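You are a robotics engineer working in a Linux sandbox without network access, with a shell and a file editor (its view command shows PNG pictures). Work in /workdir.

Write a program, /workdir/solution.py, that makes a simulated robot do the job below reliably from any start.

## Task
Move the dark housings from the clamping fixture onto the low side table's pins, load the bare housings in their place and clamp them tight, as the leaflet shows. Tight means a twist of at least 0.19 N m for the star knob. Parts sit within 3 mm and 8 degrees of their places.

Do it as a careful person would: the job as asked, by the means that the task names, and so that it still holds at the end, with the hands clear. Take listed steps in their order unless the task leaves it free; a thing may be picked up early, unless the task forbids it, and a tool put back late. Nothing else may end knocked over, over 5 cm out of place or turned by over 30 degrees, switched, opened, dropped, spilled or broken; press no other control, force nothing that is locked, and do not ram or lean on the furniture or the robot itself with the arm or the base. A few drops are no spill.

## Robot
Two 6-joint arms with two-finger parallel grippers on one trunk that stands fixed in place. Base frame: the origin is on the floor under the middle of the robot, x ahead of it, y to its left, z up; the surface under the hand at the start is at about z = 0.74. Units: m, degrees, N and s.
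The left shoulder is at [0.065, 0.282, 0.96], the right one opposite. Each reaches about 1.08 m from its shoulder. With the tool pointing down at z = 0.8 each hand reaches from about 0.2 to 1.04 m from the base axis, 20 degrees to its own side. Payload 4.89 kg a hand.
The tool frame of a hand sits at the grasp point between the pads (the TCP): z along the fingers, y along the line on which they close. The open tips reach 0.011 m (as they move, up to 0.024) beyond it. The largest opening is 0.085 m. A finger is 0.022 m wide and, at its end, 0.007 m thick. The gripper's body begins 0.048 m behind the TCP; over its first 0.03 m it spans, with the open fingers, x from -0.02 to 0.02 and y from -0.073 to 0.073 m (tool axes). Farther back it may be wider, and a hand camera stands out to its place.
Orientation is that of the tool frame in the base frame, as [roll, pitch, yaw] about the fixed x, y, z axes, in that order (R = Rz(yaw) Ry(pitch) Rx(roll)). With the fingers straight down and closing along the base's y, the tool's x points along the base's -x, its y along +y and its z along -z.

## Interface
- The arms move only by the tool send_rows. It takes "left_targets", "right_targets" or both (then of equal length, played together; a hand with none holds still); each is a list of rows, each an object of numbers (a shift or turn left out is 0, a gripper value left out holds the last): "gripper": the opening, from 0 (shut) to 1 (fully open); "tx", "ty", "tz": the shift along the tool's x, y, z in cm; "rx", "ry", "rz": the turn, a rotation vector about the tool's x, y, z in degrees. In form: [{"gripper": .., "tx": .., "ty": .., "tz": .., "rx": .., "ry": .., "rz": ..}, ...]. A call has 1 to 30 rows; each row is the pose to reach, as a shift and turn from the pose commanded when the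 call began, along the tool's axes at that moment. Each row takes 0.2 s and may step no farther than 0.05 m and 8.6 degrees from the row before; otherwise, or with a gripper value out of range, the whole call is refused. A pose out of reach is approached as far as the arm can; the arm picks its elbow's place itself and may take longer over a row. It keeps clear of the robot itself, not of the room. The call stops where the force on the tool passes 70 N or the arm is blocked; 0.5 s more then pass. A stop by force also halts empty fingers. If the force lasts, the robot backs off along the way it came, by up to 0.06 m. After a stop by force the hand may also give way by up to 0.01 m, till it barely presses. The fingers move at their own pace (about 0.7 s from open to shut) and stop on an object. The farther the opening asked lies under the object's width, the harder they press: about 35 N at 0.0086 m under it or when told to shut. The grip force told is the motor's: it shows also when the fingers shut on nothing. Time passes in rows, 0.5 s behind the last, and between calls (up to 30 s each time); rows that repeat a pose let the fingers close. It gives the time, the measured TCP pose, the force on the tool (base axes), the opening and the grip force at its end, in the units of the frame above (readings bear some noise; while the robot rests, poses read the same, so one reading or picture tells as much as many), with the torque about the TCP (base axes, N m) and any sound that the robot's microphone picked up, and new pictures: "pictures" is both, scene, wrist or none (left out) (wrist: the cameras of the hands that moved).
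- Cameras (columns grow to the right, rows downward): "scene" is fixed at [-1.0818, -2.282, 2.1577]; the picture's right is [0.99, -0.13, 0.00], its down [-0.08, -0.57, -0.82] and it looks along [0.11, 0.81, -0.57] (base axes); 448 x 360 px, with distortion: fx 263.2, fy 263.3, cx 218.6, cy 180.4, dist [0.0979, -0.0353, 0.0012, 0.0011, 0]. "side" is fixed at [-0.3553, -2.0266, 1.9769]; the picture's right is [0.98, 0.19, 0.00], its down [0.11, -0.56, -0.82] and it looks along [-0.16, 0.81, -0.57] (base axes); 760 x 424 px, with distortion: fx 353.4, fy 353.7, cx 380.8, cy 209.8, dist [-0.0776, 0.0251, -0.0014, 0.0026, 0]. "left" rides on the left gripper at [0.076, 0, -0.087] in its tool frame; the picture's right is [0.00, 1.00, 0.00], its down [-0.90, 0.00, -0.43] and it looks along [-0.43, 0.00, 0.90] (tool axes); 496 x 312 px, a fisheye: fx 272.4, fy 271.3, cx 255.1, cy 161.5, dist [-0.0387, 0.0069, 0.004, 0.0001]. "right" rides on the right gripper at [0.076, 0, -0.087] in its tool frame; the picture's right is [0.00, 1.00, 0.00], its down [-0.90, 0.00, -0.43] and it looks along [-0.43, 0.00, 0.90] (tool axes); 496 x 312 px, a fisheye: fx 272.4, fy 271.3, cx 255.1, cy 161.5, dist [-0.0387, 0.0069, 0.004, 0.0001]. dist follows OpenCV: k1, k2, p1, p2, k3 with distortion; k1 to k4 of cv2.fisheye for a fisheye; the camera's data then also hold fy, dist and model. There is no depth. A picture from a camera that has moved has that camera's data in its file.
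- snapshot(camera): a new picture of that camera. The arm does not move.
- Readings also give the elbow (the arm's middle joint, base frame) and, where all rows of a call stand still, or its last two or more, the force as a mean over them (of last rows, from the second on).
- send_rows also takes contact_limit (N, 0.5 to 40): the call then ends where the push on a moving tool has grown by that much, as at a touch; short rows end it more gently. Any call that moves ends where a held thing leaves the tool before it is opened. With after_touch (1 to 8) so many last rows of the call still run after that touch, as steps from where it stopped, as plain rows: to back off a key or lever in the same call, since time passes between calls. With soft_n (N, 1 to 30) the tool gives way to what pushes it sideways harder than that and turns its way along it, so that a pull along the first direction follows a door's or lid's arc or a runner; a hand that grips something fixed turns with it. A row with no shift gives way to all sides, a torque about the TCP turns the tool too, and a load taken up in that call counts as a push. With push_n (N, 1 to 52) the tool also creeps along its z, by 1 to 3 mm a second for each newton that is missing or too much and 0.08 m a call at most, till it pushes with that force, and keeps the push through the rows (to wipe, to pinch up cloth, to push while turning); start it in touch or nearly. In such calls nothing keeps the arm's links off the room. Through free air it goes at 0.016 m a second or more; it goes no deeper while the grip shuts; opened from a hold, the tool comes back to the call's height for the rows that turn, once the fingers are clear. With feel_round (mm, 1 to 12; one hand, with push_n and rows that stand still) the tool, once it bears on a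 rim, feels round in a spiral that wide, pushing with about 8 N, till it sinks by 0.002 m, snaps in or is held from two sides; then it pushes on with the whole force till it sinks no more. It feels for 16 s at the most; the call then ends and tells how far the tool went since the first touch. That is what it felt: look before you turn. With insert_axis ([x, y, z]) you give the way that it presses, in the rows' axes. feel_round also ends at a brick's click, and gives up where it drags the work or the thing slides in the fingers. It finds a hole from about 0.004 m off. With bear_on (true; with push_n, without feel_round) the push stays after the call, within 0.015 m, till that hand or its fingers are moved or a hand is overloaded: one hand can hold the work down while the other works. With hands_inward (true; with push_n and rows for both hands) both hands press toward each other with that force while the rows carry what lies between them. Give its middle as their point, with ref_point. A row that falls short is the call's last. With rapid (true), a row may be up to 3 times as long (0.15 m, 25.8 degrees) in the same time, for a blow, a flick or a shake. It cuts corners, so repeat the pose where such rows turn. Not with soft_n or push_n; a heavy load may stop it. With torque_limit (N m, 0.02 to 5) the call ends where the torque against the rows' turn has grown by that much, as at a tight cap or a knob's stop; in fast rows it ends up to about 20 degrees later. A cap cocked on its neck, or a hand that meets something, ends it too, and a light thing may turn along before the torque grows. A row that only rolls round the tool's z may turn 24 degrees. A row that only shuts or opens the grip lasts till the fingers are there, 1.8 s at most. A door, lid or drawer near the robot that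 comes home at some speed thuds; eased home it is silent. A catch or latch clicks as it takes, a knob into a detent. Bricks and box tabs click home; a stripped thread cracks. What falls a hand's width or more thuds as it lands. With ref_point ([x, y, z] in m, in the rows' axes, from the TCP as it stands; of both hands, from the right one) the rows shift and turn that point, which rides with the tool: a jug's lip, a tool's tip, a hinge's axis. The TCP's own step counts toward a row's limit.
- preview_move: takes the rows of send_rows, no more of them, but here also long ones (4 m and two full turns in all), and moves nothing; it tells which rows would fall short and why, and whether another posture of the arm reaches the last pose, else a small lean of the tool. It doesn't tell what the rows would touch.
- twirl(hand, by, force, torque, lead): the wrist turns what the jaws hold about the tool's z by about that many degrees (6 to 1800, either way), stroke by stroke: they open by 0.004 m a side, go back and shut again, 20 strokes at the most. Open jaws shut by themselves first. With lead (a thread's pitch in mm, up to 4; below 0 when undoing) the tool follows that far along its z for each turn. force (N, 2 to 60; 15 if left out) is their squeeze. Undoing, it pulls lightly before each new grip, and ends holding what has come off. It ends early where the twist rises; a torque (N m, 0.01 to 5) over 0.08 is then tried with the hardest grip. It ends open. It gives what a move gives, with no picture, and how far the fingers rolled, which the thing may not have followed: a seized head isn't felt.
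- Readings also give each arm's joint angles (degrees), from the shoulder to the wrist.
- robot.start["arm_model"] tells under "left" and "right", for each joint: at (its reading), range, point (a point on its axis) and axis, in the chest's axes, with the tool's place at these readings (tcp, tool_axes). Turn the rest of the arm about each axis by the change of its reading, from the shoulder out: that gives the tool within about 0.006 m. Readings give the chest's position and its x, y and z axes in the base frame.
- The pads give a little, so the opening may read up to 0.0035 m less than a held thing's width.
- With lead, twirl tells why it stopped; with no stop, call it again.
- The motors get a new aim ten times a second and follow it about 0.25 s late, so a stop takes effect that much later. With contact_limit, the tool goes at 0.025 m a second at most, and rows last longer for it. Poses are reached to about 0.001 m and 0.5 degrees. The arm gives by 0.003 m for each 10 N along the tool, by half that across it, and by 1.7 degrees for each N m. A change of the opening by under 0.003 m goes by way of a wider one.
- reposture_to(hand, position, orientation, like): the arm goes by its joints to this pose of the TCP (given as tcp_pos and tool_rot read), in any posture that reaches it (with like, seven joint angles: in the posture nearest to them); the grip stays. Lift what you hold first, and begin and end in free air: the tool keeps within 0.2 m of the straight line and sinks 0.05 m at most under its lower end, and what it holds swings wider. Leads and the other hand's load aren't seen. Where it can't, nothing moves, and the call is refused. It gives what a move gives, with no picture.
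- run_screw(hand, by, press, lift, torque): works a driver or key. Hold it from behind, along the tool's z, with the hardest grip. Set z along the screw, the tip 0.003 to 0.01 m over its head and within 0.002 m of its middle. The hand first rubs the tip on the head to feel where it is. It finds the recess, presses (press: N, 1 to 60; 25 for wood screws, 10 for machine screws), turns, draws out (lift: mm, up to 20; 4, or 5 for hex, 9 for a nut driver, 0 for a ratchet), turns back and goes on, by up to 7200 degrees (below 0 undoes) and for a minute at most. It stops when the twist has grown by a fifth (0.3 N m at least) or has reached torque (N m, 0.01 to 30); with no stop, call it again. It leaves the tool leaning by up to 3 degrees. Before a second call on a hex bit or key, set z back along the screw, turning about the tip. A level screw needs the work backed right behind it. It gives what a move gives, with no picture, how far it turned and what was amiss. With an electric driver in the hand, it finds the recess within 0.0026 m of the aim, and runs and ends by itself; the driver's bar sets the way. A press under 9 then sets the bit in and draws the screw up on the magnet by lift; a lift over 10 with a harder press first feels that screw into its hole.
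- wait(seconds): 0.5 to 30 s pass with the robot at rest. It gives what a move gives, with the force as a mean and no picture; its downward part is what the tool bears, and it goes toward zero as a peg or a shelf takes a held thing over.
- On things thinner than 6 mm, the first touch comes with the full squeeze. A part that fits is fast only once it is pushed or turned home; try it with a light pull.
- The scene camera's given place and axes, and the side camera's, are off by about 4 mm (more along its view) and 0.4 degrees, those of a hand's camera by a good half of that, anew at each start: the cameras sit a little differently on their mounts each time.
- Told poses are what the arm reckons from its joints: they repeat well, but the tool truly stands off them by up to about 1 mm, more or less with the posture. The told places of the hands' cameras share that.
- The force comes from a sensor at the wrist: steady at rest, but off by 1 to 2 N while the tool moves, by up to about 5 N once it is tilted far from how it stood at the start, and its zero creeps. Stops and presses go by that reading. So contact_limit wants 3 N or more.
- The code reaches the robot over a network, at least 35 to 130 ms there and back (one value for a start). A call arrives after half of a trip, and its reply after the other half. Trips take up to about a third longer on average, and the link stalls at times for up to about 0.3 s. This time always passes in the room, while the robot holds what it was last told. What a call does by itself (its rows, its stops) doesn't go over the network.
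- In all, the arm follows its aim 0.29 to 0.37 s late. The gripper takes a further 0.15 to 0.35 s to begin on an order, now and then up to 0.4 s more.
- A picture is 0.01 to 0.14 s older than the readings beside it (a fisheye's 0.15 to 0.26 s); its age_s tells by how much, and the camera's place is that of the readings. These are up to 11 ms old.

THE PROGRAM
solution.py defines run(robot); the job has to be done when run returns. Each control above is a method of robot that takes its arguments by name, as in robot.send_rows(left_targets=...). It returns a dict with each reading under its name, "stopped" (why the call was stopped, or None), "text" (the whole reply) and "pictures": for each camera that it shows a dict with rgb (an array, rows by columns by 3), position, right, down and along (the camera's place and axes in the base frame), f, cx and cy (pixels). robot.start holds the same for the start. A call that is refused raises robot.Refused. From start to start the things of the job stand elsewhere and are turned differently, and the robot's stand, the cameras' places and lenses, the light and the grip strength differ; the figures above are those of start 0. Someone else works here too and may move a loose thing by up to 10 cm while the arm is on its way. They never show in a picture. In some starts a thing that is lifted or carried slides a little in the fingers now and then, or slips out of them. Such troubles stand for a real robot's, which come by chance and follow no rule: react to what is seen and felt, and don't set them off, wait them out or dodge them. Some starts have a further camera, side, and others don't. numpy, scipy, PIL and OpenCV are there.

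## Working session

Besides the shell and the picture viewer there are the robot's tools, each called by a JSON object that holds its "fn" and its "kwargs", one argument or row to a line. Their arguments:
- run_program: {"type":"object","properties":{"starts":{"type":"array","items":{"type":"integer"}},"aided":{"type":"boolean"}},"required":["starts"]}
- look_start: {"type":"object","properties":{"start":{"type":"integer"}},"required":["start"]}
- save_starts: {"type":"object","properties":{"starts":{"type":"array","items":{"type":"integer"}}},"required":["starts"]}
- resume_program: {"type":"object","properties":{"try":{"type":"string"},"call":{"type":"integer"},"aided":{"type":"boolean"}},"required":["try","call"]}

Start 0 reads:
t: 0.0
left_tcp_pos: [0.5989, 0.3054, 1.1215]
left_tool_rot: [-179.8, 0.0, -179.7]
left_wrist_force: [0.0, 0.0, 0.0]
left_wrist_torque: [0.0, 0.0, 0.0]
left_gripper_width: 0.0853
left_finger_force: 0.0
left_joint angles: [-2.1, 5.7, 0.0, 87.1, 92.8, 89.8, -1.9]
left_elbow: [0.103, 0.4151, 1.383]
right_tcp_pos: [0.4632, -0.1023, 1.165]
right_tool_rot: [180.0, 0.0, 180.0]
right_wrist_force: [0.0, 0.0, 0.0]
right_wrist_torque: [0.0, 0.0, 0.0]
right_gripper_width: 0.0853
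right_finger_force: 0.1
right_joint angles: [23.1, 0.6, 0.0, 86.2, 86.8, 90.0, 23.1]
right_elbow: [0.0611, -0.4119, 1.385]
chest position: [0.0, -0.0, 0.9601]
chest axes: [[1.0, 0.0, 0.0], [0.0, 1.0, 0.0], [0.0, 0.0, 1.0]]
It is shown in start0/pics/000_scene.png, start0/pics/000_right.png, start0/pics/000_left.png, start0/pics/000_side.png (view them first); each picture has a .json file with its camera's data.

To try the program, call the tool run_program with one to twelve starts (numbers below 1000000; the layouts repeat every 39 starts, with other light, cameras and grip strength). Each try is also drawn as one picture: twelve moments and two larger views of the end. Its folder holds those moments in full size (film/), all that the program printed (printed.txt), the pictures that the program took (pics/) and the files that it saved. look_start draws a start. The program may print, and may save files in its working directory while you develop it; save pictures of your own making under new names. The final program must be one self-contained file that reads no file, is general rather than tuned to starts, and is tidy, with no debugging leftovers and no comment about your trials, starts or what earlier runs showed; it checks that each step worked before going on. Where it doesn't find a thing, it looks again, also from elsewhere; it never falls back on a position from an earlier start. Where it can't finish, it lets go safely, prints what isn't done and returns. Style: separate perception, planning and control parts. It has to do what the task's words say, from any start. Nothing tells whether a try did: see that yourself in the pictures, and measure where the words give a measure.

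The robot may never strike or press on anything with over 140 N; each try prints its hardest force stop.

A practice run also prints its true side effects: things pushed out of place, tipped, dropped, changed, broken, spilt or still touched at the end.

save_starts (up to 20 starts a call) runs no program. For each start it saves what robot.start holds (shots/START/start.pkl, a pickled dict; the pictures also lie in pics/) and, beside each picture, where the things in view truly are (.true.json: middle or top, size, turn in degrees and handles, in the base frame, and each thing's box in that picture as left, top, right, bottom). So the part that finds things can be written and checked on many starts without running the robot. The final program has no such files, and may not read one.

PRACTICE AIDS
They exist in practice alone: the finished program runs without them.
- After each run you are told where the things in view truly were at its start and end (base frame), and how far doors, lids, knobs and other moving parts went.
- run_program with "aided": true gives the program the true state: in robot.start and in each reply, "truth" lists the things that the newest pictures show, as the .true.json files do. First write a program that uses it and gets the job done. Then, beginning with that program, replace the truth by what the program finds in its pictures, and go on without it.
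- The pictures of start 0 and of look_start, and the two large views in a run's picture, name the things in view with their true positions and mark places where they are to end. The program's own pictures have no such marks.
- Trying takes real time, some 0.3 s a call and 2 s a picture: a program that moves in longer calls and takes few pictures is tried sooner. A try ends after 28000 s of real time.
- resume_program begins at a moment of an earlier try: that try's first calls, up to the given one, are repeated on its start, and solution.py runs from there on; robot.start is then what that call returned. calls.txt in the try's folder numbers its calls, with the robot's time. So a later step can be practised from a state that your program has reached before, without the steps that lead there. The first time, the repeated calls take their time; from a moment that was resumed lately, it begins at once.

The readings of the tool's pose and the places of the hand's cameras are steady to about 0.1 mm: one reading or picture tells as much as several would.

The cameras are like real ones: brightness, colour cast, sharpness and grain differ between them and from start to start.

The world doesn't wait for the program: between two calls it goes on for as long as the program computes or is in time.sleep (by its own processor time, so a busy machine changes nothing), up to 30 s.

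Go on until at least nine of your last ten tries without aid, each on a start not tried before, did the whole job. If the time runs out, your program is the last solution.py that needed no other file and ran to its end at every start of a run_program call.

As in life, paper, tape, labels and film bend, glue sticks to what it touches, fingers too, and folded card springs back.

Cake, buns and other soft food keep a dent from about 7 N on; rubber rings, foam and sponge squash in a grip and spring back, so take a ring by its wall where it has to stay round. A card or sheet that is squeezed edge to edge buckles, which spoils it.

```bash
cd /workdir; ls -laR . | head -50; nproc; free -g; python3 --version; pip list 2>/dev/null
```

```text
.:
total 16
drwxr-xr-x  4 agent agent 4096 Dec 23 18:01 .
drwxr-xr-x 22 root  root  4096 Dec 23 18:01 ..
drwxr-xr-x  2 agent agent 4096 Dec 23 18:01 pics
drwxr-xr-x  3 agent agent 4096 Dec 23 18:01 start0

./pics:
total 8
drwxr-xr-x 2 agent agent 4096 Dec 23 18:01 .
drwxr-xr-x 4 agent agent 4096 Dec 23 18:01 ..

./start0:
total 12
drwxr-xr-x 3 agent agent 4096 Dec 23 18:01 .
drwxr-xr-x 4 agent agent 4096 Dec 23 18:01 ..
drwxr-xr-x 2 agent agent 4096 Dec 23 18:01 pics

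./start0/pics:
total 1264
drwxr-xr-x 2 agent agent   4096 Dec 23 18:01 .
drwxr-xr-x 3 agent agent   4096 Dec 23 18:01 ..
-rw-r--r-- 1 agent agent    272 Jan  1  1970 000_left.json
-rw-r--r-- 1 agent agent 228975 Jan  1  1970 000_left.png
-rw-r--r-- 1 agent agent    273 Jan  1  1970 000_right.json
-rw-r--r-- 1 agent agent 221385 Jan  1  1970 000_right.png
-rw-r--r-- 1 agent agent    277 Jan  1  1970 000_scene.json
-rw-r--r-- 1 agent agent 276773 Jan  1  1970 000_scene.png
-rw-r--r-- 1 agent agent    275 Jan  1  1970 000_side.json
-rw-r--r-- 1 agent agent 532526 Jan  1  1970 000_side.png
2
               total        used        free      shared  buff/cache   available
Mem:               3           0           3           0           0           3
Swap:              0           0           0
Python 3.13.15
```

View /workdir/start0/pics/000_scene.png

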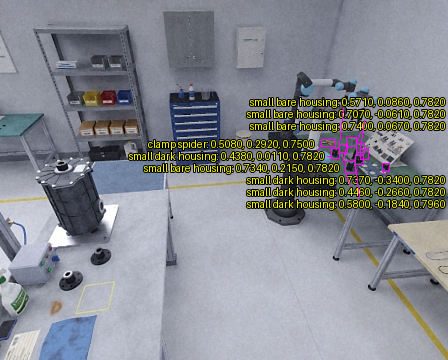

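View /workdir/start0/pics/000_right.png

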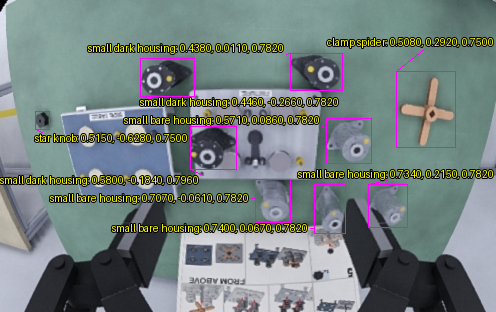

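View /workdir/start0/pics/000_left.png

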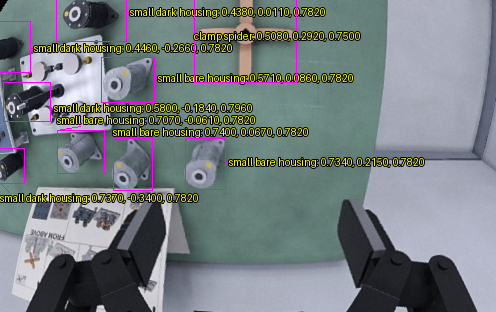

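View /workdir/start0/pics/000_side.png

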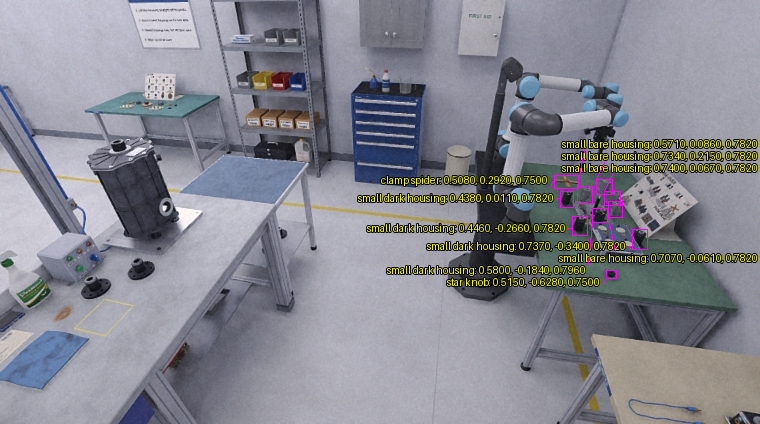

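{"fn": "save_starts", "kwargs": {
  "starts": [0,1,2,3,4,5,6,7,8,9,10,11,12,13,14,15,16,17,18,19]
}}

```text
shots/0: start.pkl, pics/000_scene.true.json, pics/000_right.true.json, pics/000_left.true.json, pics/000_side.true.json
shots/1: start.pkl, pics/000_scene.true.json, pics/000_right.true.json, pics/000_left.true.json, pics/000_side.true.json
shots/2: start.pkl, pics/000_scene.true.json, pics/000_right.true.json, pics/000_left.true.json, pics/000_side.true.json
shots/3: start.pkl, pics/000_scene.true.json, pics/000_right.true.json, pics/000_left.true.json, pics/000_side.true.json
shots/4: start.pkl, pics/000_scene.true.json, pics/000_right.true.json, pics/000_left.true.json, pics/000_side.true.json
shots/5: start.pkl, pics/000_scene.true.json, pics/000_right.true.json, pics/000_left.true.json, pics/000_side.true.json
shots/6: start.pkl, pics/000_scene.true.json, pics/000_right.true.json, pics/000_left.true.json, pics/000_side.true.json
shots/7: start.pkl, pics/000_scene.true.json, pics/000_right.true.json, pics/000_left.true.json, pics/000_side.true.json
shots/8: start.pkl, pics/000_scene.true.json, pics/000_right.true.json, pics/000_left.true.json, pics/000_side.true.json
shots/9: start.pkl, pics/000_scene.true.json, pics/000_right.true.json, pics/000_left.true.json, pics/000_side.true.json
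shots/10: start.pkl, pics/000_scene.true.json, pics/000_right.true.json, pics/000_left.true.json, pics/000_side.true.json
shots/11: start.pkl, pics/000_scene.true.json, pics/000_right.true.json, pics/000_left.true.json, pics/000_side.true.json
shots/12: start.pkl, pics/000_scene.true.json, pics/000_right.true.json, pics/000_left.true.json, pics/000_side.true.json
shots/13: start.pkl, pics/000_scene.true.json, pics/000_right.true.json, pics/000_left.true.json, pics/000_side.true.json
shots/14: start.pkl, pics/000_scene.true.json, pics/000_right.true.json, pics/000_left.true.json, pics/000_side.true.json
shots/15: start.pkl, pics/000_scene.true.json, pics/000_right.true.json, pics/000_left.true.json, pics/000_side.true.json
shots/16: start.pkl, pics/000_scene.true.json, pics/000_right.true.json, pics/000_left.true.json, pics/000_side.true.json
shots/17: start.pkl, pics/000_scene.true.json, pics/000_right.true.json, pics/000_left.true.json, pics/000_side.true.json
shots/18: start.pkl, pics/000_scene.true.json, pics/000_right.true.json, pics/000_left.true.json, pics/000_side.true.json
shots/19: start.pkl, pics/000_scene.true.json, pics/000_right.true.json, pics/000_left.true.json, pics/000_side.true.json
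```

```bash
cd /workdir; cat start0/pics/*.json; python3 -c "
import numpy, scipy, cv2, PIL
print(numpy.__version__, scipy.__version__, cv2.__version__, PIL.__version__)"; python3 -c "import matplotlib; print(matplotlib.__version__)"; python3 -c "import torch"; python3 -c "import sklearn"; which gcc g++ cc
```

```text
{"position": [0.5234, 0.3046, 1.2083], "right": [-0.0046, 1.0, -0.0041], "down": [0.9023, 0.0059, 0.4311], "along": [0.4311, -0.0017, -0.9024], "f": 272.4, "cx": 255.1, "cy": 161.5, "fy": 271.3, "dist": [-0.0387, 0.0069, 0.004, 0.0001], "model": "fisheye", "age_s": 0.209}{"position": [0.3882, -0.1018, 1.2517], "right": [-0.0009, 1.0, -0.0008], "down": [0.9021, 0.0012, 0.4316], "along": [0.4316, -0.0004, -0.9021], "f": 272.4, "cx": 255.1, "cy": 161.5, "fy": 271.3, "dist": [-0.0387, 0.0069, 0.004, 0.0001], "model": "fisheye", "age_s": 0.173}{"position": [-1.0818, -2.282, 2.1577], "right": [0.9914, -0.1309, 0.0], "down": [-0.0752, -0.5699, -0.8183], "along": [0.1071, 0.8112, -0.5749], "f": 263.2, "cx": 218.6, "cy": 180.4, "fy": 263.3, "dist": [0.0979, -0.0353, 0.0012, 0.0011, 0], "model": "radial", "age_s": 0.023}{"position": [-0.3553, -2.0266, 1.9769], "right": [0.9808, 0.1949, 0.0], "down": [0.111, -0.5589, -0.8218], "along": [-0.1601, 0.806, -0.5698], "f": 353.4, "cx": 380.8, "cy": 209.8, "fy": 353.7, "dist": [-0.0776, 0.0251, -0.0014, 0.0026, 0], "model": "radial", "age_s": 0.04}2.3.5 1.16.1 4.12.0 12.3.0Traceback (most recent call last):
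  File "<string>", line 1, in <module>
    import matplotlib; print(matplotlib.__version__)
    ^^^^^^^^^^^^^^^^^
ModuleNotFoundError: No module named 'matplotlib'
Traceback (most recent call last):
  File "<string>", line 1, in <module>
    import torch
ModuleNotFoundError: No module named 'torch'
Traceback (most recent call last):
  File "<string>", line 1, in <module>
    import sklearn
ModuleNotFoundError: No module named 'sklearn'
which: no gcc in (/usr/local/sbin:/usr/local/bin:/usr/sbin:/usr/bin:/sbin:/bin)
which: no g++ in (/usr/local/sbin:/usr/local/bin:/usr/sbin:/usr/bin:/sbin:/bin)
which: no cc in (/usr/local/sbin:/usr/local/bin:/usr/sbin:/usr/bin:/sbin:/bin)
```

{"fn": "save_starts", "kwargs": {
  "starts": [20,21,22,23,24,25,26,27,28,29,30,31,32,33,34,35,36,37,38]
}}

```text
shots/20: start.pkl, pics/000_scene.true.json, pics/000_right.true.json, pics/000_left.true.json, pics/000_side.true.json
shots/21: start.pkl, pics/000_scene.true.json, pics/000_right.true.json, pics/000_left.true.json, pics/000_side.true.json
shots/22: start.pkl, pics/000_scene.true.json, pics/000_right.true.json, pics/000_left.true.json, pics/000_side.true.json
shots/23: start.pkl, pics/000_scene.true.json, pics/000_right.true.json, pics/000_left.true.json, pics/000_side.true.json
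shots/24: start.pkl, pics/000_scene.true.json, pics/000_right.true.json, pics/000_left.true.json, pics/000_side.true.json
shots/25: start.pkl, pics/000_scene.true.json, pics/000_right.true.json, pics/000_left.true.json, pics/000_side.true.json
shots/26: start.pkl, pics/000_scene.true.json, pics/000_right.true.json, pics/000_left.true.json, pics/000_side.true.json
shots/27: start.pkl, pics/000_scene.true.json, pics/000_right.true.json, pics/000_left.true.json, pics/000_side.true.json
shots/28: start.pkl, pics/000_scene.true.json, pics/000_right.true.json, pics/000_left.true.json, pics/000_side.true.json
shots/29: start.pkl, pics/000_scene.true.json, pics/000_right.true.json, pics/000_left.true.json, pics/000_side.true.json
shots/30: start.pkl, pics/000_scene.true.json, pics/000_right.true.json, pics/000_left.true.json, pics/000_side.true.json
shots/31: start.pkl, pics/000_scene.true.json, pics/000_right.true.json, pics/000_left.true.json, pics/000_side.true.json
shots/32: start.pkl, pics/000_scene.true.json, pics/000_right.true.json, pics/000_left.true.json, pics/000_side.true.json
shots/33: start.pkl, pics/000_scene.true.json, pics/000_right.true.json, pics/000_left.true.json, pics/000_side.true.json
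shots/34: start.pkl, pics/000_scene.true.json, pics/000_right.true.json, pics/000_left.true.json, pics/000_side.true.json
shots/35: start.pkl, pics/000_scene.true.json, pics/000_right.true.json, pics/000_left.true.json, pics/000_side.true.json
shots/36: start.pkl, pics/000_scene.true.json, pics/000_right.true.json, pics/000_left.true.json, pics/000_side.true.json
shots/37: start.pkl, pics/000_scene.true.json, pics/000_right.true.json, pics/000_left.true.json, pics/000_side.true.json
shots/38: start.pkl, pics/000_scene.true.json, pics/000_right.true.json, pics/000_left.true.json, pics/000_side.true.json
```

```bash
cd /workdir; ls shots/0 shots/0/pics; cat shots/0/pics/000_right.true.json; echo; python3 -c "
import pickle
s=pickle.load(open('shots/0/start.pkl','rb'))
for k,v in s.items():
    if k=='pictures':
        for c,p in v.items(): print(c,{a:(b if a!='rgb' else b.shape) for a,b in p.items()})
    else: print(k,':',v)
"
```

```text
shots/0:
pics
start.pkl

shots/0/pics:
000_left.json
000_left.png
000_left.true.json
000_right.json
000_right.png
000_right.true.json
000_scene.json
000_scene.png
000_scene.true.json
000_side.json
000_side.png
000_side.true.json
{"time_s": 0.0, "things": [{"name": "small bare housing", "centre": [0.74, 0.067, 0.782], "size": [0.094, 0.056, 0.084], "yaw": -169.0, "tilt": 0, "foot_top_z": [0.74, 0.824], "box": [314, 184, 345, 233]}, {"name": "small dark housing", "centre": [0.737, -0.34, 0.782], "size": [0.094, 0.056, 0.084], "yaw": 125.0, "tilt": 0, "foot_top_z": [0.74, 0.824]}, {"name": "small bare housing", "centre": [0.734, 0.215, 0.782], "size": [0.094, 0.056, 0.084], "yaw": 136.0, "tilt": 0, "foot_top_z": [0.74, 0.824], "box": [368, 184, 407, 227]}, {"name": "small dark housing", "centre": [0.446, -0.266, 0.782], "size": [0.094, 0.056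, 0.084], "yaw": 91.0, "tilt": 0, "foot_top_z": [0.74, 0.824], "box": [140, 58, 194, 96]}, {"name": "small bare housing", "centre": [0.707, -0.061, 0.782], "size": [0.094, 0.056, 0.084], "yaw": -129.0, "tilt": 0, "foot_top_z": [0.74, 0.824], "box": [255, 179, 290, 222]}, {"name": "small dark housing", "centre": [0.438, 0.011, 0.782], "size": [0.094, 0.056, 0.084], "yaw": -105.0, "tilt": 0, "foot_top_z": [0.74, 0.824], "box": [290, 53, 342, 90]}, {"name": "small bare housing", "centre": [0.571, 0.086, 0.782], "size": [0.094, 0.056, 0.084], "yaw": 130.0, "tilt": 0, "foot_top_z": [0.74, 0.824], "box": [326, 118, 371, 163]}, {"name": "small dark housing", "centre": [0.58, -0.184, 0.796], "size": [0.094, 0.056, 0.084], "yaw": -95.0, "tilt": 0, "foot_top_z": [0.754, 0.838], "box": [190, 126, 236, 169]}, {"name": "clamp spider", "centre": [0.508, 0.292, 0.75], "size": [0.12, 0.12, 0.02], "yaw": -136.0, "tilt": 0, "foot_top_z": [0.74, 0.76], "box": [396, 71, 455, 147]}, {"name": "star knob", "centre": [0.515, -0.628, 0.75], "size": [0.04, 0.034, 0.02], "yaw": 131.0, "tilt": 0, "foot_top_z": [0.74, 0.76], "box": [35, 111, 49, 129]}]}
stopped : None
text : t: 0.0
left_tcp_pos: [0.5989, 0.3054, 1.1215]
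left_tool_rot: [-179.8, 0.0, -179.7]
left_wrist_force: [0.0, 0.0, 0.0]
left_wrist_torque: [0.0, 0.0, 0.0]
left_gripper_width: 0.0853
left_finger_force: 0.0
left_joint angles: [-2.1, 5.7, 0.0, 87.1, 92.8, 89.8, -1.9]
left_elbow: [0.103, 0.4151, 1.383]
right_tcp_pos: [0.4632, -0.1023, 1.165]
right_tool_rot: [180.0, 0.0, 180.0]
right_wrist_force: [0.0, 0.0, 0.0]
right_wrist_torque: [0.0, 0.0, 0.0]
right_gripper_width: 0.0853
right_finger_force: 0.1
right_joint angles: [23.1, 0.6, 0.0, 86.2, 86.8, 90.0, 23.1]
right_elbow: [0.0611, -0.4119, 1.385]
chest position: [0.0, -0.0, 0.9601]
chest axes: [[1.0, 0.0, 0.0], [0.0, 1.0, 0.0], [0.0, 0.0, 1.0]]
t : 0.0
left_tcp_pos : [0.5989, 0.3054, 1.1215]
left_tool_rot : [-179.8, 0.0, -179.7]
left_wrist_force : [0.0, 0.0, 0.0]
left_wrist_torque : [0.0, 0.0, 0.0]
left_gripper_width : 0.0853
left_finger_force : 0.0
left_joint angles : [-2.1, 5.7, 0.0, 87.1, 92.8, 89.8, -1.9]
left_elbow : [0.103, 0.4151, 1.383]
right_tcp_pos : [0.4632, -0.1023, 1.165]
right_tool_rot : [180.0, 0.0, 180.0]
right_wrist_force : [0.0, 0.0, 0.0]
right_wrist_torque : [0.0, 0.0, 0.0]
right_gripper_width : 0.0853
right_finger_force : 0.1
right_joint angles : [23.1, 0.6, 0.0, 86.2, 86.8, 90.0, 23.1]
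right_elbow : [0.0611, -0.4119, 1.385]
chest position : [0.0, -0.0, 0.9601]
chest axes : [[1.0, 0.0, 0.0], [0.0, 1.0, 0.0], [0.0, 0.0, 1.0]]
scene {'position': array([-1.0818, -2.282 ,  2.1577]), 'right': array([ 0.9914, -0.1309,  0.    ]), 'down': array([-0.0752, -0.5699, -0.8183]), 'along': array([ 0.1071,  0.8112, -0.5749]), 'f': 263.2, 'cx': 218.6, 'cy': 180.4, 'fy': 263.3, 'dist': array([ 0.0979, -0.0353,  0.0012,  0.0011,  0.    ]), 'model': 'radial', 'age_s': 0.023, 'rgb': (360, 448, 3)}
right {'position': array([ 0.3882, -0.1018,  1.2517]), 'right': array([-9.e-04,  1.e+00, -8.e-04]), 'down': array([0.9021, 0.0012, 0.4316]), 'along': array([ 4.316e-01, -4.000e-04, -9.021e-01]), 'f': 272.4, 'cx': 255.1, 'cy': 161.5, 'fy': 271.3, 'dist': array([-0.0387,  0.0069,  0.004 ,  0.0001]), 'model': 'fisheye', 'age_s': 0.173, 'rgb': (312, 496, 3)}
left {'position': array([0.5234, 0.3046, 1.2083]), 'right': array([-0.0046,  1.    , -0.0041]), 'down': array([0.9023, 0.0059, 0.4311]), 'along': array([ 0.4311, -0.0017, -0.9024]), 'f': 272.4, 'cx': 255.1, 'cy': 161.5, 'fy': 271.3, 'dist': array([-0.0387,  0.0069,  0.004 ,  0.0001]), 'model': 'fisheye', 'age_s': 0.209, 'rgb': (312, 496, 3)}
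side {'position': array([-0.3553, -2.0266,  1.9769]), 'right': array([0.9808, 0.1949, 0.    ]), 'down': array([ 0.111 , -0.5589, -0.8218]), 'along': array([-0.1601,  0.806 , -0.5698]), 'f': 353.4, 'cx': 380.8, 'cy': 209.8, 'fy': 353.7, 'dist': array([-0.0776,  0.0251, -0.0014,  0.0026,  0.    ]), 'model': 'radial', 'age_s': 0.04, 'rgb': (424, 760, 3)}
arm_model : {'left': {'at': [-2.12, 5.75, 0.0, 87.08, 92.84, 89.81, -1.87], 'range': [[-170.0, 170.0], [-95.0, 112.0], [0.0, 0.0], [2.0, 164.0], [-66.0, 273.0], [-170.0, 170.0], [-175.0, 175.0]], 'point': [[0.06, 0.42, 0.0], [0.0651, 0.2821, 0.0], [0.0651, 0.2821, 0.0], [0.1028, 0.4146, 0.4229], [0.4941, 0.4291, 0.4035], [0.4988, 0.3022, 0.4035], [0.5987, 0.3055, 0.3036]], 'axis': [[0.0, 0.0, -1.0], [-0.037, 0.9993, 0.0], [0.0, 0.0, 0.0], [-0.037, 0.9993, 0.0], [0.037, -0.9993, 0.0], [0.9993, 0.037, 0.0002], [-0.0003, 0.0033, 1.0]], 'slides': [False, False, False, False, False, False, False], 'tcp': [0.5988, 0.3051, 0.1615], 'tool_axes': [[-1.0, -0.0044, -0.0003], [-0.0044, 1.0, -0.0033], [0.0003, -0.0033, -1.0]]}, 'right': {'at': [23.11, 0.56, 0.0, 86.21, 86.82, 90.01, 23.1], 'range': [[-170.0, 170.0], [-95.0, 112.0], [0.0, 0.0], [2.0, 164.0], [-66.0, 273.0], [-170.0, 170.0], [-175.0, 175.0]], 'point': [[0.06, -0.42, 0.0], [0.0058, -0.2931, 0.0], [0.0058, -0.2931, 0.0], [0.0611, -0.4119, 0.425], [0.4211, -0.2583, 0.447], [0.3712, -0.1415, 0.447], [0.4633, -0.1022, 0.3471]], 'axis': [[0.0, 0.0, 1.0], [-0.3925, 0.9198, 0.0], [0.0, 0.0, 0.0], [-0.3925, 0.9198, 0.0], [0.3925, -0.9198, 0.0], [-0.9198, -0.3925, -0.0008], [0.0008, 0.0002, -1.0]], 'slides': [False, False, False, False, False, False, False], 'tcp': [0.4634, -0.1022, 0.2051], 'tool_axes': [[-1.0, -0.0002, -0.0008], [-0.0002, 1.0, 0.0002], [0.0008, 0.0002, -1.0]]}}
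```

```bash
cd /workdir; mkdir -p tmp; cat > tmp/summ.py <<'E'
import json,glob,pickle,collections
for s in range(39):
    things={}
    for f in sorted(glob.glob(f'shots/{s}/pics/*.true.json')):
        for t in json.load(open(f))['things']:
            things[(t['name'],tuple(t['centre']))]=t
    st=pickle.load(open(f'shots/{s}/start.pkl','rb'))
    print('START',s,st['left_tcp_pos'],st['left_tool_rot'],st['right_tcp_pos'],st['right_tool_rot'],st['chest position'],{c:(p['rgb'].shape[:2],p['f']) for c,p in st['pictures'].items() if c in('left','right')})
    for k in sorted(things):
        t=things[k]
        print('    ',t['name'],t['centre'],t['size'],t['yaw'],{a:b for a,b in t.items() if a not in('name','centre','size','yaw','box','tilt')})
E
python3 tmp/summ.py | head -190
```

```text
START 0 [0.5989, 0.3054, 1.1215] [-179.8, 0.0, -179.7] [0.4632, -0.1023, 1.165] [180.0, 0.0, 180.0] [0.0, -0.0, 0.9601] {'right': ((312, 496), 272.4), 'left': ((312, 496), 272.4)}
     clamp spider [0.508, 0.292, 0.75] [0.12, 0.12, 0.02] -136.0 {'foot_top_z': [0.74, 0.76]}
     small bare housing [0.571, 0.086, 0.782] [0.094, 0.056, 0.084] 130.0 {'foot_top_z': [0.74, 0.824]}
     small bare housing [0.707, -0.061, 0.782] [0.094, 0.056, 0.084] -129.0 {'foot_top_z': [0.74, 0.824]}
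     small bare housing [0.734, 0.215, 0.782] [0.094, 0.056, 0.084] 136.0 {'foot_top_z': [0.74, 0.824]}
     small bare housing [0.74, 0.067, 0.782] [0.094, 0.056, 0.084] -169.0 {'foot_top_z': [0.74, 0.824]}
     small dark housing [0.438, 0.011, 0.782] [0.094, 0.056, 0.084] -105.0 {'foot_top_z': [0.74, 0.824]}
     small dark housing [0.446, -0.266, 0.782] [0.094, 0.056, 0.084] 91.0 {'foot_top_z': [0.74, 0.824]}
     small dark housing [0.58, -0.184, 0.796] [0.094, 0.056, 0.084] -95.0 {'foot_top_z': [0.754, 0.838]}
     small dark housing [0.737, -0.34, 0.782] [0.094, 0.056, 0.084] 125.0 {'foot_top_z': [0.74, 0.824]}
     star knob [0.515, -0.628, 0.75] [0.04, 0.034, 0.02] 131.0 {'foot_top_z': [0.74, 0.76]}
START 1 [0.5665, 0.2525, 1.0643] [-180.0, 0.0, -180.0] [0.5866, -0.2482, 1.079] [180.0, -0.1, -179.9] [0.0001, 0.0001, 0.9601] {'right': ((312, 496), 272.4), 'left': ((312, 496), 272.4)}
     clamp spider [0.798, 0.123, 0.75] [0.12, 0.12, 0.02] -87.0 {'foot_top_z': [0.74, 0.76]}
     leaflet [0.914, -0.3, 0.873] [0.42, 0.193, 0.265] -90.0 {'foot_top_z': [0.74, 1.005]}
     small bare housing [0.542, 0.165, 0.782] [0.094, 0.056, 0.084] 7.0 {'foot_top_z': [0.74, 0.824]}
     small bare housing [0.578, -0.091, 0.782] [0.094, 0.056, 0.084] 4.0 {'foot_top_z': [0.74, 0.824]}
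     small bare housing [0.633, 0.03, 0.782] [0.094, 0.056, 0.084] -81.0 {'foot_top_z': [0.74, 0.824]}
     small bare housing [0.746, -0.105, 0.782] [0.094, 0.056, 0.084] -138.0 {'foot_top_z': [0.74, 0.824]}
     small dark housing [0.442, -0.166, 0.79] [0.094, 0.056, 0.084] 12.0 {'foot_top_z': [0.739, 0.84]}
     small dark housing [0.454, -0.414, 0.782] [0.094, 0.056, 0.084] 42.0 {'foot_top_z': [0.74, 0.824]}
     small dark housing [0.711, -0.278, 0.782] [0.094, 0.056, 0.084] 68.0 {'foot_top_z': [0.74, 0.824]}
     small dark housing [0.748, -0.46, 0.782] [0.094, 0.056, 0.084] 36.0 {'foot_top_z': [0.74, 0.824]}
     star knob [0.781, -0.569, 0.75] [0.04, 0.034, 0.02] 130.0 {'foot_top_z': [0.74, 0.76]}
START 2 [0.5366, 0.2526, 1.0825] [-179.9, -0.1, 180.0] [0.5379, -0.1572, 1.1415] [180.0, 0.0, 180.0] [0.0, 0.0001, 0.96] {'right': ((312, 496), 272.4), 'left': ((312, 496), 272.4)}
     clamp spider [0.767, 0.24, 0.75] [0.12, 0.12, 0.02] 156.0 {'foot_top_z': [0.74, 0.76]}
     small bare housing [0.597, 0.221, 0.782] [0.094, 0.056, 0.084] -30.0 {'foot_top_z': [0.74, 0.824]}
     small bare housing [0.619, 0.073, 0.782] [0.094, 0.056, 0.084] 4.0 {'foot_top_z': [0.74, 0.824]}
     small bare housing [0.67, -0.025, 0.782] [0.094, 0.056, 0.084] 179.0 {'foot_top_z': [0.74, 0.824]}
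     small bare housing [0.79, 0.033, 0.782] [0.094, 0.056, 0.084] -135.0 {'foot_top_z': [0.74, 0.824]}
     small dark housing [0.488, -0.013, 0.782] [0.094, 0.056, 0.084] -96.0 {'foot_top_z': [0.74, 0.824]}
     small dark housing [0.626, -0.137, 0.796] [0.094, 0.056, 0.084] -125.0 {'foot_top_z': [0.754, 0.838]}
     small dark housing [0.634, -0.335, 0.795] [0.094, 0.056, 0.084] -29.0 {'foot_top_z': [0.744, 0.846]}
     small dark housing [0.794, -0.402, 0.782] [0.094, 0.056, 0.084] -112.0 {'foot_top_z': [0.74, 0.824]}
     star knob [0.681, -0.685, 0.75] [0.04, 0.034, 0.02] -178.0 {'foot_top_z': [0.74, 0.76]}
START 3 [0.5176, 0.2151, 1.1429] [-180.0, 0.0, 180.0] [0.537, -0.2824, 1.1587] [-180.0, 0.0, -180.0] [0.0001, 0.0001, 0.9601] {'right': ((312, 496), 272.4), 'left': ((312, 496), 272.4)}
     clamp spider [0.856, 0.181, 0.75] [0.12, 0.12, 0.02] 6.0 {'foot_top_z': [0.74, 0.76]}
     small bare housing [0.721, 0.048, 0.782] [0.094, 0.056, 0.084] 164.0 {'foot_top_z': [0.74, 0.824]}
     small bare housing [0.786, -0.053, 0.782] [0.094, 0.056, 0.084] 23.0 {'foot_top_z': [0.74, 0.824]}
     small bare housing [0.876, -0.168, 0.782] [0.094, 0.056, 0.084] -112.0 {'foot_top_z': [0.74, 0.824]}
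     small bare housing [0.949, 0.02, 0.782] [0.094, 0.056, 0.084] 105.0 {'foot_top_z': [0.74, 0.824]}
     small dark housing [0.576, -0.353, 0.782] [0.094, 0.056, 0.084] -1.0 {'foot_top_z': [0.74, 0.824]}
     small dark housing [0.577, -0.129, 0.782] [0.094, 0.056, 0.084] -46.0 {'foot_top_z': [0.74, 0.824]}
     small dark housing [0.675, -0.302, 0.808] [0.094, 0.056, 0.084] -90.0 {'foot_top_z': [0.766, 0.85]}
     small dark housing [0.886, -0.312, 0.782] [0.094, 0.056, 0.084] -51.0 {'foot_top_z': [0.74, 0.824]}
     star knob [0.539, -0.721, 0.75] [0.04, 0.034, 0.02] -176.0 {'foot_top_z': [0.74, 0.76]}
START 4 [0.6241, 0.2196, 1.1073] [-180.0, 0.0, -180.0] [0.5996, -0.2343, 1.1143] [-180.0, 0.0, -180.0] [-0.0001, -0.0002, 0.9599] {'right': ((312, 496), 272.4), 'left': ((312, 496), 272.4)}
     clamp spider [0.809, 0.211, 0.75] [0.12, 0.12, 0.02] -30.0 {'foot_top_z': [0.74, 0.76]}
     small bare housing [0.612, -0.063, 0.782] [0.094, 0.056, 0.084] -169.0 {'foot_top_z': [0.74, 0.824]}
     small bare housing [0.735, -0.095, 0.782] [0.094, 0.056, 0.084] 174.0 {'foot_top_z': [0.74, 0.824]}
     small bare housing [0.873, -0.032, 0.782] [0.094, 0.056, 0.084] -59.0 {'foot_top_z': [0.74, 0.824]}
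     small bare housing [0.995, 0.02, 0.782] [0.094, 0.056, 0.084] -57.0 {'foot_top_z': [0.74, 0.824]}
     small dark housing [0.626, 0.057, 0.782] [0.094, 0.056, 0.084] 14.0 {'foot_top_z': [0.74, 0.824]}
     small dark housing [0.638, -0.237, 0.796] [0.094, 0.056, 0.084] 95.0 {'foot_top_z': [0.754, 0.838]}
     small dark housing [0.855, -0.185, 0.782] [0.094, 0.056, 0.084] -56.0 {'foot_top_z': [0.74, 0.824]}
     small dark housing [0.9, -0.409, 0.782] [0.094, 0.056, 0.084] 47.0 {'foot_top_z': [0.74, 0.824]}
     star knob [0.775, -0.75, 0.75] [0.04, 0.034, 0.02] -72.0 {'foot_top_z': [0.74, 0.76]}
START 5 [0.5267, 0.193, 1.1446] [-180.0, 0.0, -179.9] [0.4927, -0.2676, 1.1511] [180.0, 0.0, 180.0] [0.0, 0.0001, 0.9599] {'right': ((312, 496), 272.4), 'left': ((312, 496), 272.4)}
     clamp spider [0.551, 0.253, 0.75] [0.12, 0.12, 0.02] 119.0 {'foot_top_z': [0.74, 0.76]}
     small bare housing [0.481, -0.022, 0.782] [0.094, 0.056, 0.084] -46.0 {'foot_top_z': [0.74, 0.824]}
     small bare housing [0.627, -0.035, 0.782] [0.094, 0.056, 0.084] -6.0 {'foot_top_z': [0.74, 0.824]}
     small bare housing [0.648, 0.051, 0.782] [0.094, 0.056, 0.084] -180.0 {'foot_top_z': [0.74, 0.824]}
     small bare housing [0.774, -0.015, 0.782] [0.094, 0.056, 0.084] 65.0 {'foot_top_z': [0.74, 0.824]}
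     small dark housing [0.45, -0.166, 0.789] [0.094, 0.056, 0.084] -68.0 {'foot_top_z': [0.735, 0.842]}
     small dark housing [0.451, -0.418, 0.782] [0.094, 0.056, 0.084] 100.0 {'foot_top_z': [0.74, 0.824]}
     small dark housing [0.58, -0.169, 0.796] [0.094, 0.056, 0.084] 109.0 {'foot_top_z': [0.754, 0.838]}
     small dark housing [0.725, -0.206, 0.766] [0.094, 0.056, 0.084] -94.0 {'foot_top_z': [0.718, 0.814]}
     star knob [0.731, -0.711, 0.75] [0.04, 0.034, 0.02] 172.0 {'foot_top_z': [0.74, 0.76]}
START 6 [0.4952, 0.2625, 1.1453] [180.0, 0.0, -180.0] [0.5264, -0.1916, 1.0828] [179.9, 0.0, -180.0] [-0.0001, -0.0001, 0.96] {'right': ((312, 496), 272.4), 'left': ((312, 496), 272.4)}
     clamp spider [0.615, 0.235, 0.75] [0.12, 0.12, 0.02] 130.0 {'foot_top_z': [0.74, 0.76]}
     small bare housing [0.533, -0.022, 0.782] [0.094, 0.056, 0.084] 124.0 {'foot_top_z': [0.74, 0.824]}
     small bare housing [0.773, -0.159, 0.782] [0.094, 0.056, 0.084] -11.0 {'foot_top_z': [0.74, 0.824]}
     small bare housing [0.794, 0.029, 0.782] [0.094, 0.056, 0.084] -10.0 {'foot_top_z': [0.74, 0.824]}
     small bare housing [0.824, 0.199, 0.782] [0.094, 0.056, 0.084] 73.0 {'foot_top_z': [0.74, 0.824]}
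     small dark housing [0.489, -0.164, 0.782] [0.094, 0.056, 0.084] 68.0 {'foot_top_z': [0.74, 0.824]}
     small dark housing [0.517, -0.425, 0.782] [0.094, 0.056, 0.084] 154.0 {'foot_top_z': [0.74, 0.824]}
     small dark housing [0.659, 0.08, 0.782] [0.094, 0.056, 0.084] -105.0 {'foot_top_z': [0.74, 0.824]}
     small dark housing [0.772, -0.303, 0.782] [0.094, 0.056, 0.084] -62.0 {'foot_top_z': [0.74, 0.824]}
     star knob [0.526, -0.713, 0.75] [0.04, 0.034, 0.02] -53.0 {'foot_top_z': [0.74, 0.76]}
START 7 [0.5043, 0.3201, 1.1178] [180.0, 0.0, -180.0] [0.5377, -0.1577, 1.1429] [180.0, -0.1, 180.0] [0.0, -0.0001, 0.96] {'right': ((312, 496), 272.4), 'left': ((312, 496), 272.4)}
     clamp spider [0.619, 0.343, 0.75] [0.12, 0.12, 0.02] 130.0 {'foot_top_z': [0.74, 0.76]}
     small bare housing [0.423, -0.124, 0.782] [0.094, 0.056, 0.084] 80.0 {'foot_top_z': [0.74, 0.824]}
     small bare housing [0.615, 0.089, 0.782] [0.094, 0.056, 0.084] 176.0 {'foot_top_z': [0.74, 0.824]}
     small bare housing [0.708, 0.005, 0.782] [0.094, 0.056, 0.084] 90.0 {'foot_top_z': [0.74, 0.824]}
     small bare housing [0.775, 0.139, 0.782] [0.094, 0.056, 0.084] -151.0 {'foot_top_z': [0.74, 0.824]}
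     small dark housing [0.446, -0.287, 0.782] [0.094, 0.056, 0.084] -15.0 {'foot_top_z': [0.74, 0.824]}
     small dark housing [0.525, -0.152, 0.808] [0.094, 0.056, 0.084] -90.0 {'foot_top_z': [0.766, 0.85]}
     small dark housing [0.525, -0.048, 0.808] [0.094, 0.056, 0.084] 90.0 {'foot_top_z': [0.766, 0.85]}
     small dark housing [0.625, -0.048, 0.808] [0.094, 0.056, 0.084] 90.0 {'foot_top_z': [0.766, 0.85]}
     star knob [0.752, -0.195, 0.75] [0.04, 0.034, 0.02] -48.0 {'foot_top_z': [0.74, 0.76]}
START 8 [0.5137, 0.2241, 1.1243] [-180.0, 0.0, -180.0] [0.5741, -0.2361, 1.16] [180.0, 0.0, 180.0] [-0.0001, -0.0001, 0.96] {'right': ((312, 496), 272.4), 'left': ((312, 496), 272.4)}
     clamp spider [0.592, 0.308, 0.75] [0.12, 0.12, 0.02] 10.0 {'foot_top_z': [0.74, 0.76]}
     small bare housing [0.421, -0.013, 0.782] [0.094, 0.056, 0.084] 89.0 {'foot_top_z': [0.74, 0.824]}
     small bare housing [0.554, 0.126, 0.782] [0.094, 0.056, 0.084] -4.0 {'foot_top_z': [0.74, 0.824]}
     small bare housing [0.767, -0.126, 0.782] [0.094, 0.056, 0.084] 175.0 {'foot_top_z': [0.74, 0.824]}
     small bare housing [0.835, 0.155, 0.782] [0.094, 0.056, 0.084] -86.0 {'foot_top_z': [0.74, 0.824]}
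     small dark housing [0.465, -0.098, 0.766] [0.094, 0.056, 0.084] 108.0 {'foot_top_z': [0.721, 0.811]}
     small dark housing [0.478, -0.229, 0.782] [0.094, 0.056, 0.084] -19.0 {'foot_top_z': [0.74, 0.824]}
     small dark housing [0.74, 0.109, 0.782] [0.094, 0.056, 0.084] -81.0 {'foot_top_z': [0.74, 0.824]}
     small dark housing [0.774, -0.229, 0.782] [0.094, 0.056, 0.084] -95.0 {'foot_top_z': [0.74, 0.824]}
     star knob [0.775, -0.626, 0.75] [0.04, 0.034, 0.02] 34.0 {'foot_top_z': [0.74, 0.76]}
START 9 [0.5172, 0.2145, 1.15] [180.0, 0.0, 179.9] [0.6334, -0.2744, 1.0765] [180.0, -0.1, 179.9] [-0.0001, 0.0, 0.9601] {'right': ((312, 496), 272.4), 'left': ((312, 496), 272.4)}
     clamp spider [0.533, 0.156, 0.75] [0.12, 0.12, 0.02] 27.0 {'foot_top_z': [0.74, 0.76]}
     small bare housing [0.572, -0.11, 0.782] [0.094, 0.056, 0.084] 33.0 {'foot_top_z': [0.74, 0.824]}
     small bare housing [0.847, 0.127, 0.782] [0.094, 0.056, 0.084] -44.0 {'foot_top_z': [0.74, 0.824]}
     small bare housing [0.85, -0.085, 0.782] [0.094, 0.056, 0.084] 87.0 {'foot_top_z': [0.74, 0.824]}
     small bare housing [0.881, 0.016, 0.782] [0.094, 0.056, 0.084] -4.0 {'foot_top_z': [0.74, 0.824]}
     small dark housing [0.713, 0.035, 0.782] [0.094, 0.056, 0.084] 178.0 {'foot_top_z': [0.74, 0.824]}
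     small dark housing [0.724, -0.313, 0.796] [0.094, 0.056, 0.084] -94.0 {'foot_top_z': [0.754, 0.838]}
     small dark housing [0.884, -0.354, 0.782] [0.094, 0.056, 0.084] -54.0 {'foot_top_z': [0.74, 0.824]}
     small dark housing [0.91, -0.232, 0.782] [0.094, 0.056, 0.084] -88.0 {'foot_top_z': [0.74, 0.824]}
     star knob [0.643, -0.726, 0.75] [0.04, 0.034, 0.02] 145.0 {'foot_top_z': [0.74, 0.76]}
START 10 [0.6658, 0.3615, 1.0957] [-180.0, 0.0, -180.0] [0.5245, -0.1965, 1.0906] [179.9, -0.1, 180.0] [0.0001, 0.0001, 0.9599] {'right': ((312, 496), 272.4), 'left': ((312, 496), 272.4)}
     clamp spider [0.697, 0.208, 0.75] [0.12, 0.12, 0.02] -177.0 {'foot_top_z': [0.74, 0.76]}
     small bare housing [0.388, -0.04, 0.782] [0.094, 0.056, 0.084] -80.0 {'foot_top_z': [0.74, 0.824]}
     small bare housing [0.531, 0.187, 0.782] [0.094, 0.056, 0.084] 107.0 {'foot_top_z': [0.74, 0.824]}
     small bare housing [0.695, 0.069, 0.782] [0.094, 0.056, 0.084] 179.0 {'foot_top_z': [0.74, 0.824]}
     small bare housing [0.858, 0.094, 0.782] [0.094, 0.056, 0.084] -23.0 {'foot_top_z': [0.74, 0.824]}
     small dark housing [0.425, -0.201, 0.782] [0.094, 0.056, 0.084] -139.0 {'foot_top_z': [0.74, 0.824]}
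     small dark housing [0.543, 0.027, 0.782] [0.094, 0.056, 0.084] -94.0 {'foot_top_z': [0.74, 0.824]}
     small dark housing [0.737, -0.146, 0.782] [0.094, 0.056, 0.084] -50.0 {'foot_top_z': [0.74, 0.824]}
     small dark housing [0.74, -0.388, 0.782] [0.094, 0.056, 0.084] -149.0 {'foot_top_z': [0.74, 0.824]}
     star knob [0.755, -0.535, 0.75] [0.04, 0.034, 0.02] 25.0 {'foot_top_z': [0.74, 0.76]}
START 11 [0.6211, 0.1537, 1.0825] [180.0, 0.0, -179.8] [0.5706, -0.313, 1.1573] [180.0, 0.0, -180.0] [0.0, 0.0002, 0.9599] {'right': ((312, 496), 272.4), 'left': ((312, 496), 272.4)}
     clamp spider [0.748, 0.221, 0.75] [0.12, 0.12, 0.02] -147.0 {'foot_top_z': [0.74, 0.76]}
     small bare housing [0.548, -0.097, 0.782] [0.094, 0.056, 0.084] -21.0 {'foot_top_z': [0.74, 0.824]}
     small bare housing [0.57, 0.012, 0.782] [0.094, 0.056, 0.084] -162.0 {'foot_top_z': [0.74, 0.824]}
     small bare housing [0.702, -0.24, 0.782] [0.094, 0.056, 0.084] -98.0 {'foot_top_z': [0.74, 0.824]}
     small bare housing [0.828, 0.045, 0.782] [0.094, 0.056, 0.084] -97.0 {'foot_top_z': [0.74, 0.824]}
     small dark housing [0.432, -0.11, 0.782] [0.094, 0.056, 0.084] 5.0 {'foot_top_z': [0.74, 0.824]}
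     small dark housing [0.44, -0.217, 0.782] [0.094, 0.056, 0.084] -122.0 {'foot_top_z': [0.74, 0.824]}
     small dark housing [0.491, 0.109, 0.782] [0.094, 0.056, 0.084] 1.0 {'foot_top_z': [0.74, 0.824]}
     small dark housing [0.719, -0.073, 0.782] [0.094, 0.056, 0.084] -137.0 {'foot_top_z': [0.74, 0.824]}
     star knob [0.471, -0.503, 0.75] [0.04, 0.034, 0.02] -63.0 {'foot_top_z': [0.74, 0.76]}
START 12 [0.5918, 0.2875, 1.1247] [-180.0, 0.0, -179.9] [0.5734, -0.3091, 1.0681] [180.0, 0.0, 180.0] [-0.0, 0.0, 0.9601] {'right': ((312, 496), 272.4), 'left': ((312, 496), 272.4)}
     clamp spider [0.746, 0.222, 0.75] [0.12, 0.12, 0.02] 3.0 {'foot_top_z': [0.74, 0.76]}
     leaflet [0.912, -0.331, 0.873] [0.42, 0.193, 0.265] -93.0 {'foot_top_z': [0.74, 1.005]}
     small bare housing [0.406, 0.155, 0.782] [0.094, 0.056, 0.084] 17.0 {'foot_top_z': [0.74, 0.824]}
     small bare housing [0.444, -0.076, 0.782] [0.094, 0.056, 0.084] -165.0 {'foot_top_z': [0.74, 0.824]}
     small bare housing [0.68, -0.065, 0.782] [0.094, 0.056, 0.084] 13.0 {'foot_top_z': [0.74, 0.824]}
     small bare housing [0.798, 0.03, 0.782] [0.094, 0.056, 0.084] -103.0 {'foot_top_z': [0.74, 0.824]}
     small dark housing [0.438, -0.203, 0.782] [0.094, 0.056, 0.084] 118.0 {'foot_top_z': [0.74, 0.824]}
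     small dark housing [0.573, -0.355, 0.796] [0.094, 0.056, 0.084] 1.0 {'foot_top_z': [0.754, 0.838]}
     small dark housing [0.709, -0.353, 0.782] [0.094, 0.056, 0.084] 87.0 {'foot_top_z': [0.74, 0.824]}
     small dark housing [0.731, -0.227, 0.782] [0.094, 0.056, 0.084] -71.0 {'foot_top_z': [0.74, 0.824]}
     star knob [0.516, -0.743, 0.75] [0.04, 0.034, 0.02] 175.0 {'foot_top_z': [0.74, 0.76]}
START 13 [0.5693, 0.314, 1.093] [180.0, 0.0, -180.0] [0.5994, -0.2534, 1.068] [-180.0, -0.1, -180.0] [-0.0, -0.0001, 0.9601] {'right': ((312, 496), 272.4), 'left': ((312, 496), 272.4)}
     clamp spider [0.779, 0.301, 0.75] [0.12, 0.12, 0.02] 20.0 {'foot_top_z': [0.74, 0.76]}
     small bare housing [0.599, 0.151, 0.782] [0.094, 0.056, 0.084] 124.0 {'foot_top_z': [0.74, 0.824]}
     small bare housing [0.742, 0.127, 0.782] [0.094, 0.056, 0.084] 36.0 {'foot_top_z': [0.74, 0.824]}
     small bare housing [0.813, -0.234, 0.782] [0.094, 0.056, 0.084] 86.0 {'foot_top_z': [0.74, 0.824]}
     small bare housing [0.824, -0.02, 0.782] [0.094, 0.056, 0.084] -33.0 {'foot_top_z': [0.74, 0.824]}
     small dark housing [0.531, -0.26, 0.782] [0.094, 0.056, 0.084] -11.0 {'foot_top_z': [0.74, 0.824]}
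     small dark housing [0.539, -0.374, 0.782] [0.094, 0.056, 0.084] 169.0 {'foot_top_z': [0.74, 0.824]}
     small dark housing [0.549, -0.064, 0.782] [0.094, 0.056, 0.084] -112.0 {'foot_top_z': [0.74, 0.824]}
     small dark housing [0.657, -0.028, 0.782] [0.094, 0.056, 0.084] 132.0 {'foot_top_z': [0.74, 0.824]}
     star knob [0.776, -0.673, 0.75] [0.04, 0.034, 0.02] -47.0 {'foot_top_z': [0.74, 0.76]}
START 14 [0.5361, 0.4093, 1.0983] [180.0, 0.0, -180.0] [0.5415, -0.1434, 1.0872] [-180.0, 0.0, -179.9] [0.0, 0.0, 0.9598] {'right': ((312, 496), 272.4), 'left': ((312, 496), 272.4)}
     clamp spider [0.683, 0.316, 0.75] [0.12, 0.12, 0.02] -56.0 {'foot_top_z': [0.74, 0.76]}
     small bare housing [0.527, 0.023, 0.782] [0.094, 0.056, 0.084] -21.0 {'foot_top_z': [0.74, 0.824]}
     small bare housing [0.596, 0.146, 0.782] [0.094, 0.056, 0.084] 170.0 {'foot_top_z': [0.74, 0.824]}
     small bare housing [0.748, 0.089, 0.782] [0.094, 0.056, 0.084] 101.0 {'foot_top_z': [0.74, 0.824]}
     small bare housing [0.87, 0.253, 0.782] [0.094, 0.056, 0.084] 179.0 {'foot_top_z': [0.74, 0.824]}
     small dark housing [0.542, -0.253, 0.79] [0.094, 0.056, 0.084] 5.0 {'foot_top_z': [0.74, 0.84]}
     small dark housing [0.546, -0.09, 0.788] [0.094, 0.056, 0.084] -93.0 {'foot_top_z': [0.739, 0.837]}
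     small dark housing [0.549, -0.36, 0.782] [0.094, 0.056, 0.084] -117.0 {'foot_top_z': [0.74, 0.824]}
     small dark housing [0.863, -0.166, 0.782] [0.094, 0.056, 0.084] -77.0 {'foot_top_z': [0.74, 0.824]}
     star knob [0.622, -0.6, 0.75] [0.04, 0.034, 0.02] 162.0 {'foot_top_z': [0.74, 0.76]}
START 15 [0.5192, 0.211, 1.0809] [-180.0, -0.1, 180.0] [0.5743, -0.2686, 1.1105] [-179.9, 0.0, -180.0] [-0.0001, -0.0, 0.9601] {'right': ((312, 496), 272.4), 'left': ((312, 496), 272.4)}
     clamp spider [0.818, 0.189, 0.75] [0.12, 0.12, 0.02] -82.0 {'foot_top_z': [0.74, 0.76]}
     small bare housing [0.573, 0.012, 0.782] [0.094, 0.056, 0.084] 95.0 {'foot_top_z': [0.74, 0.824]}
     small bare housing [0.682, -0.018, 0.782] [0.094, 0.056, 0.084] 99.0 {'foot_top_z': [0.74, 0.824]}
     small bare housing [0.821, -0.178, 0.782] [0.094, 0.056, 0.084] -147.0 {'foot_top_z': [0.74, 0.824]}
     small bare housing [0.951, 0.015, 0.782] [0.094, 0.056, 0.084] -66.0 {'foot_top_z': [0.74, 0.824]}
     small dark housing [0.548, -0.279, 0.79] [0.094, 0.056, 0.084] 0.0 {'foot_top_z': [0.74, 0.841]}
     small dark housing [0.549, -0.47, 0.782] [0.094, 0.056, 0.084] -114.0 {'foot_top_z': [0.74, 0.824]}
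     small dark housing [0.817, -0.347, 0.766] [0.094, 0.056, 0.084] 88.0 {'foot_top_z': [0.721, 0.811]}
     small dark housing [0.82, -0.038, 0.782] [0.094, 0.056, 0.084] 157.0 {'foot_top_z': [0.74, 0.824]}
     star knob [0.846, -0.693, 0.75] [0.04, 0.034, 0.02] -28.0 {'foot_top_z': [0.74, 0.76]}
START 16 [0.6251, 0.3897, 1.1363] [180.0, 0.1, 180.0] [0.5542, -0.0836, 1.0912] [179.9, 0.1, 180.0] [0.0001, -0.0, 0.9601] {'right': ((312, 496), 272.4), 'left': ((312, 496), 272.4)}
     clamp spider [0.733, 0.298, 0.75] [0.12, 0.12, 0.02] 28.0 {'foot_top_z': [0.74, 0.76]}
     leaflet [0.904, -0.167, 0.873] [0.42, 0.193, 0.265] -92.0 {'foot_top_z': [0.74, 1.005]}
     small bare housing [0.449, 0.202, 0.782] [0.094, 0.056, 0.084] -101.0 {'foot_top_z': [0.74, 0.824]}
     small bare housing [0.666, 0.111, 0.782] [0.094, 0.056, 0.084] 9.0 {'foot_top_z': [0.74, 0.824]}
     small bare housing [0.742, -0.031, 0.782] [0.094, 0.056, 0.084] -94.0 {'foot_top_z': [0.74, 0.824]}
     small bare housing [0.787, 0.138, 0.782] [0.094, 0.056, 0.084] -69.0 {'foot_top_z': [0.74, 0.824]}
     small dark housing [0.44, -0.182, 0.782] [0.094, 0.056, 0.084] -109.0 {'foot_top_z': [0.74, 0.824]}
     small dark housing [0.474, 0.069, 0.782] [0.094, 0.056, 0.084] 72.0 {'foot_top_z': [0.74, 0.824]}
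     small dark housing [0.525, -0.048, 0.808] [0.094, 0.056, 0.084] 90.0 {'foot_top_z': [0.766, 0.85]}
     small dark housing [0.564, -0.209, 0.796] [0.094, 0.056, 0.084] -87.0 {'foot_top_z': [0.754, 0.838]}
     star knob [0.746, -0.34, 0.75] [0.04, 0.034, 0.02] -38.0 {'foot_top_z': [0.74, 0.76]}Traceback (most recent call last):
  File "/workdir/tmp/summ.py", line 11, in <module>
    print('    ',t['name'],t['centre'],t['size'],t['yaw'],{a:b for a,b in t.items() if a not in('name','centre','size','yaw','box','tilt')})
    ~~~~~^^^^^^^^^^^^^^^^^^^^^^^^^^^^^^^^^^^^^^^^^^^^^^^^^^^^^^^^^^^^^^^^^^^^^^^^^^^^^^^^^^^^^^^^^^^^^^^^^^^^^^^^^^^^^^^^^^^^^^^^^^^^^^^^^^^
BrokenPipeError: [Errno 32] Broken pipe
```

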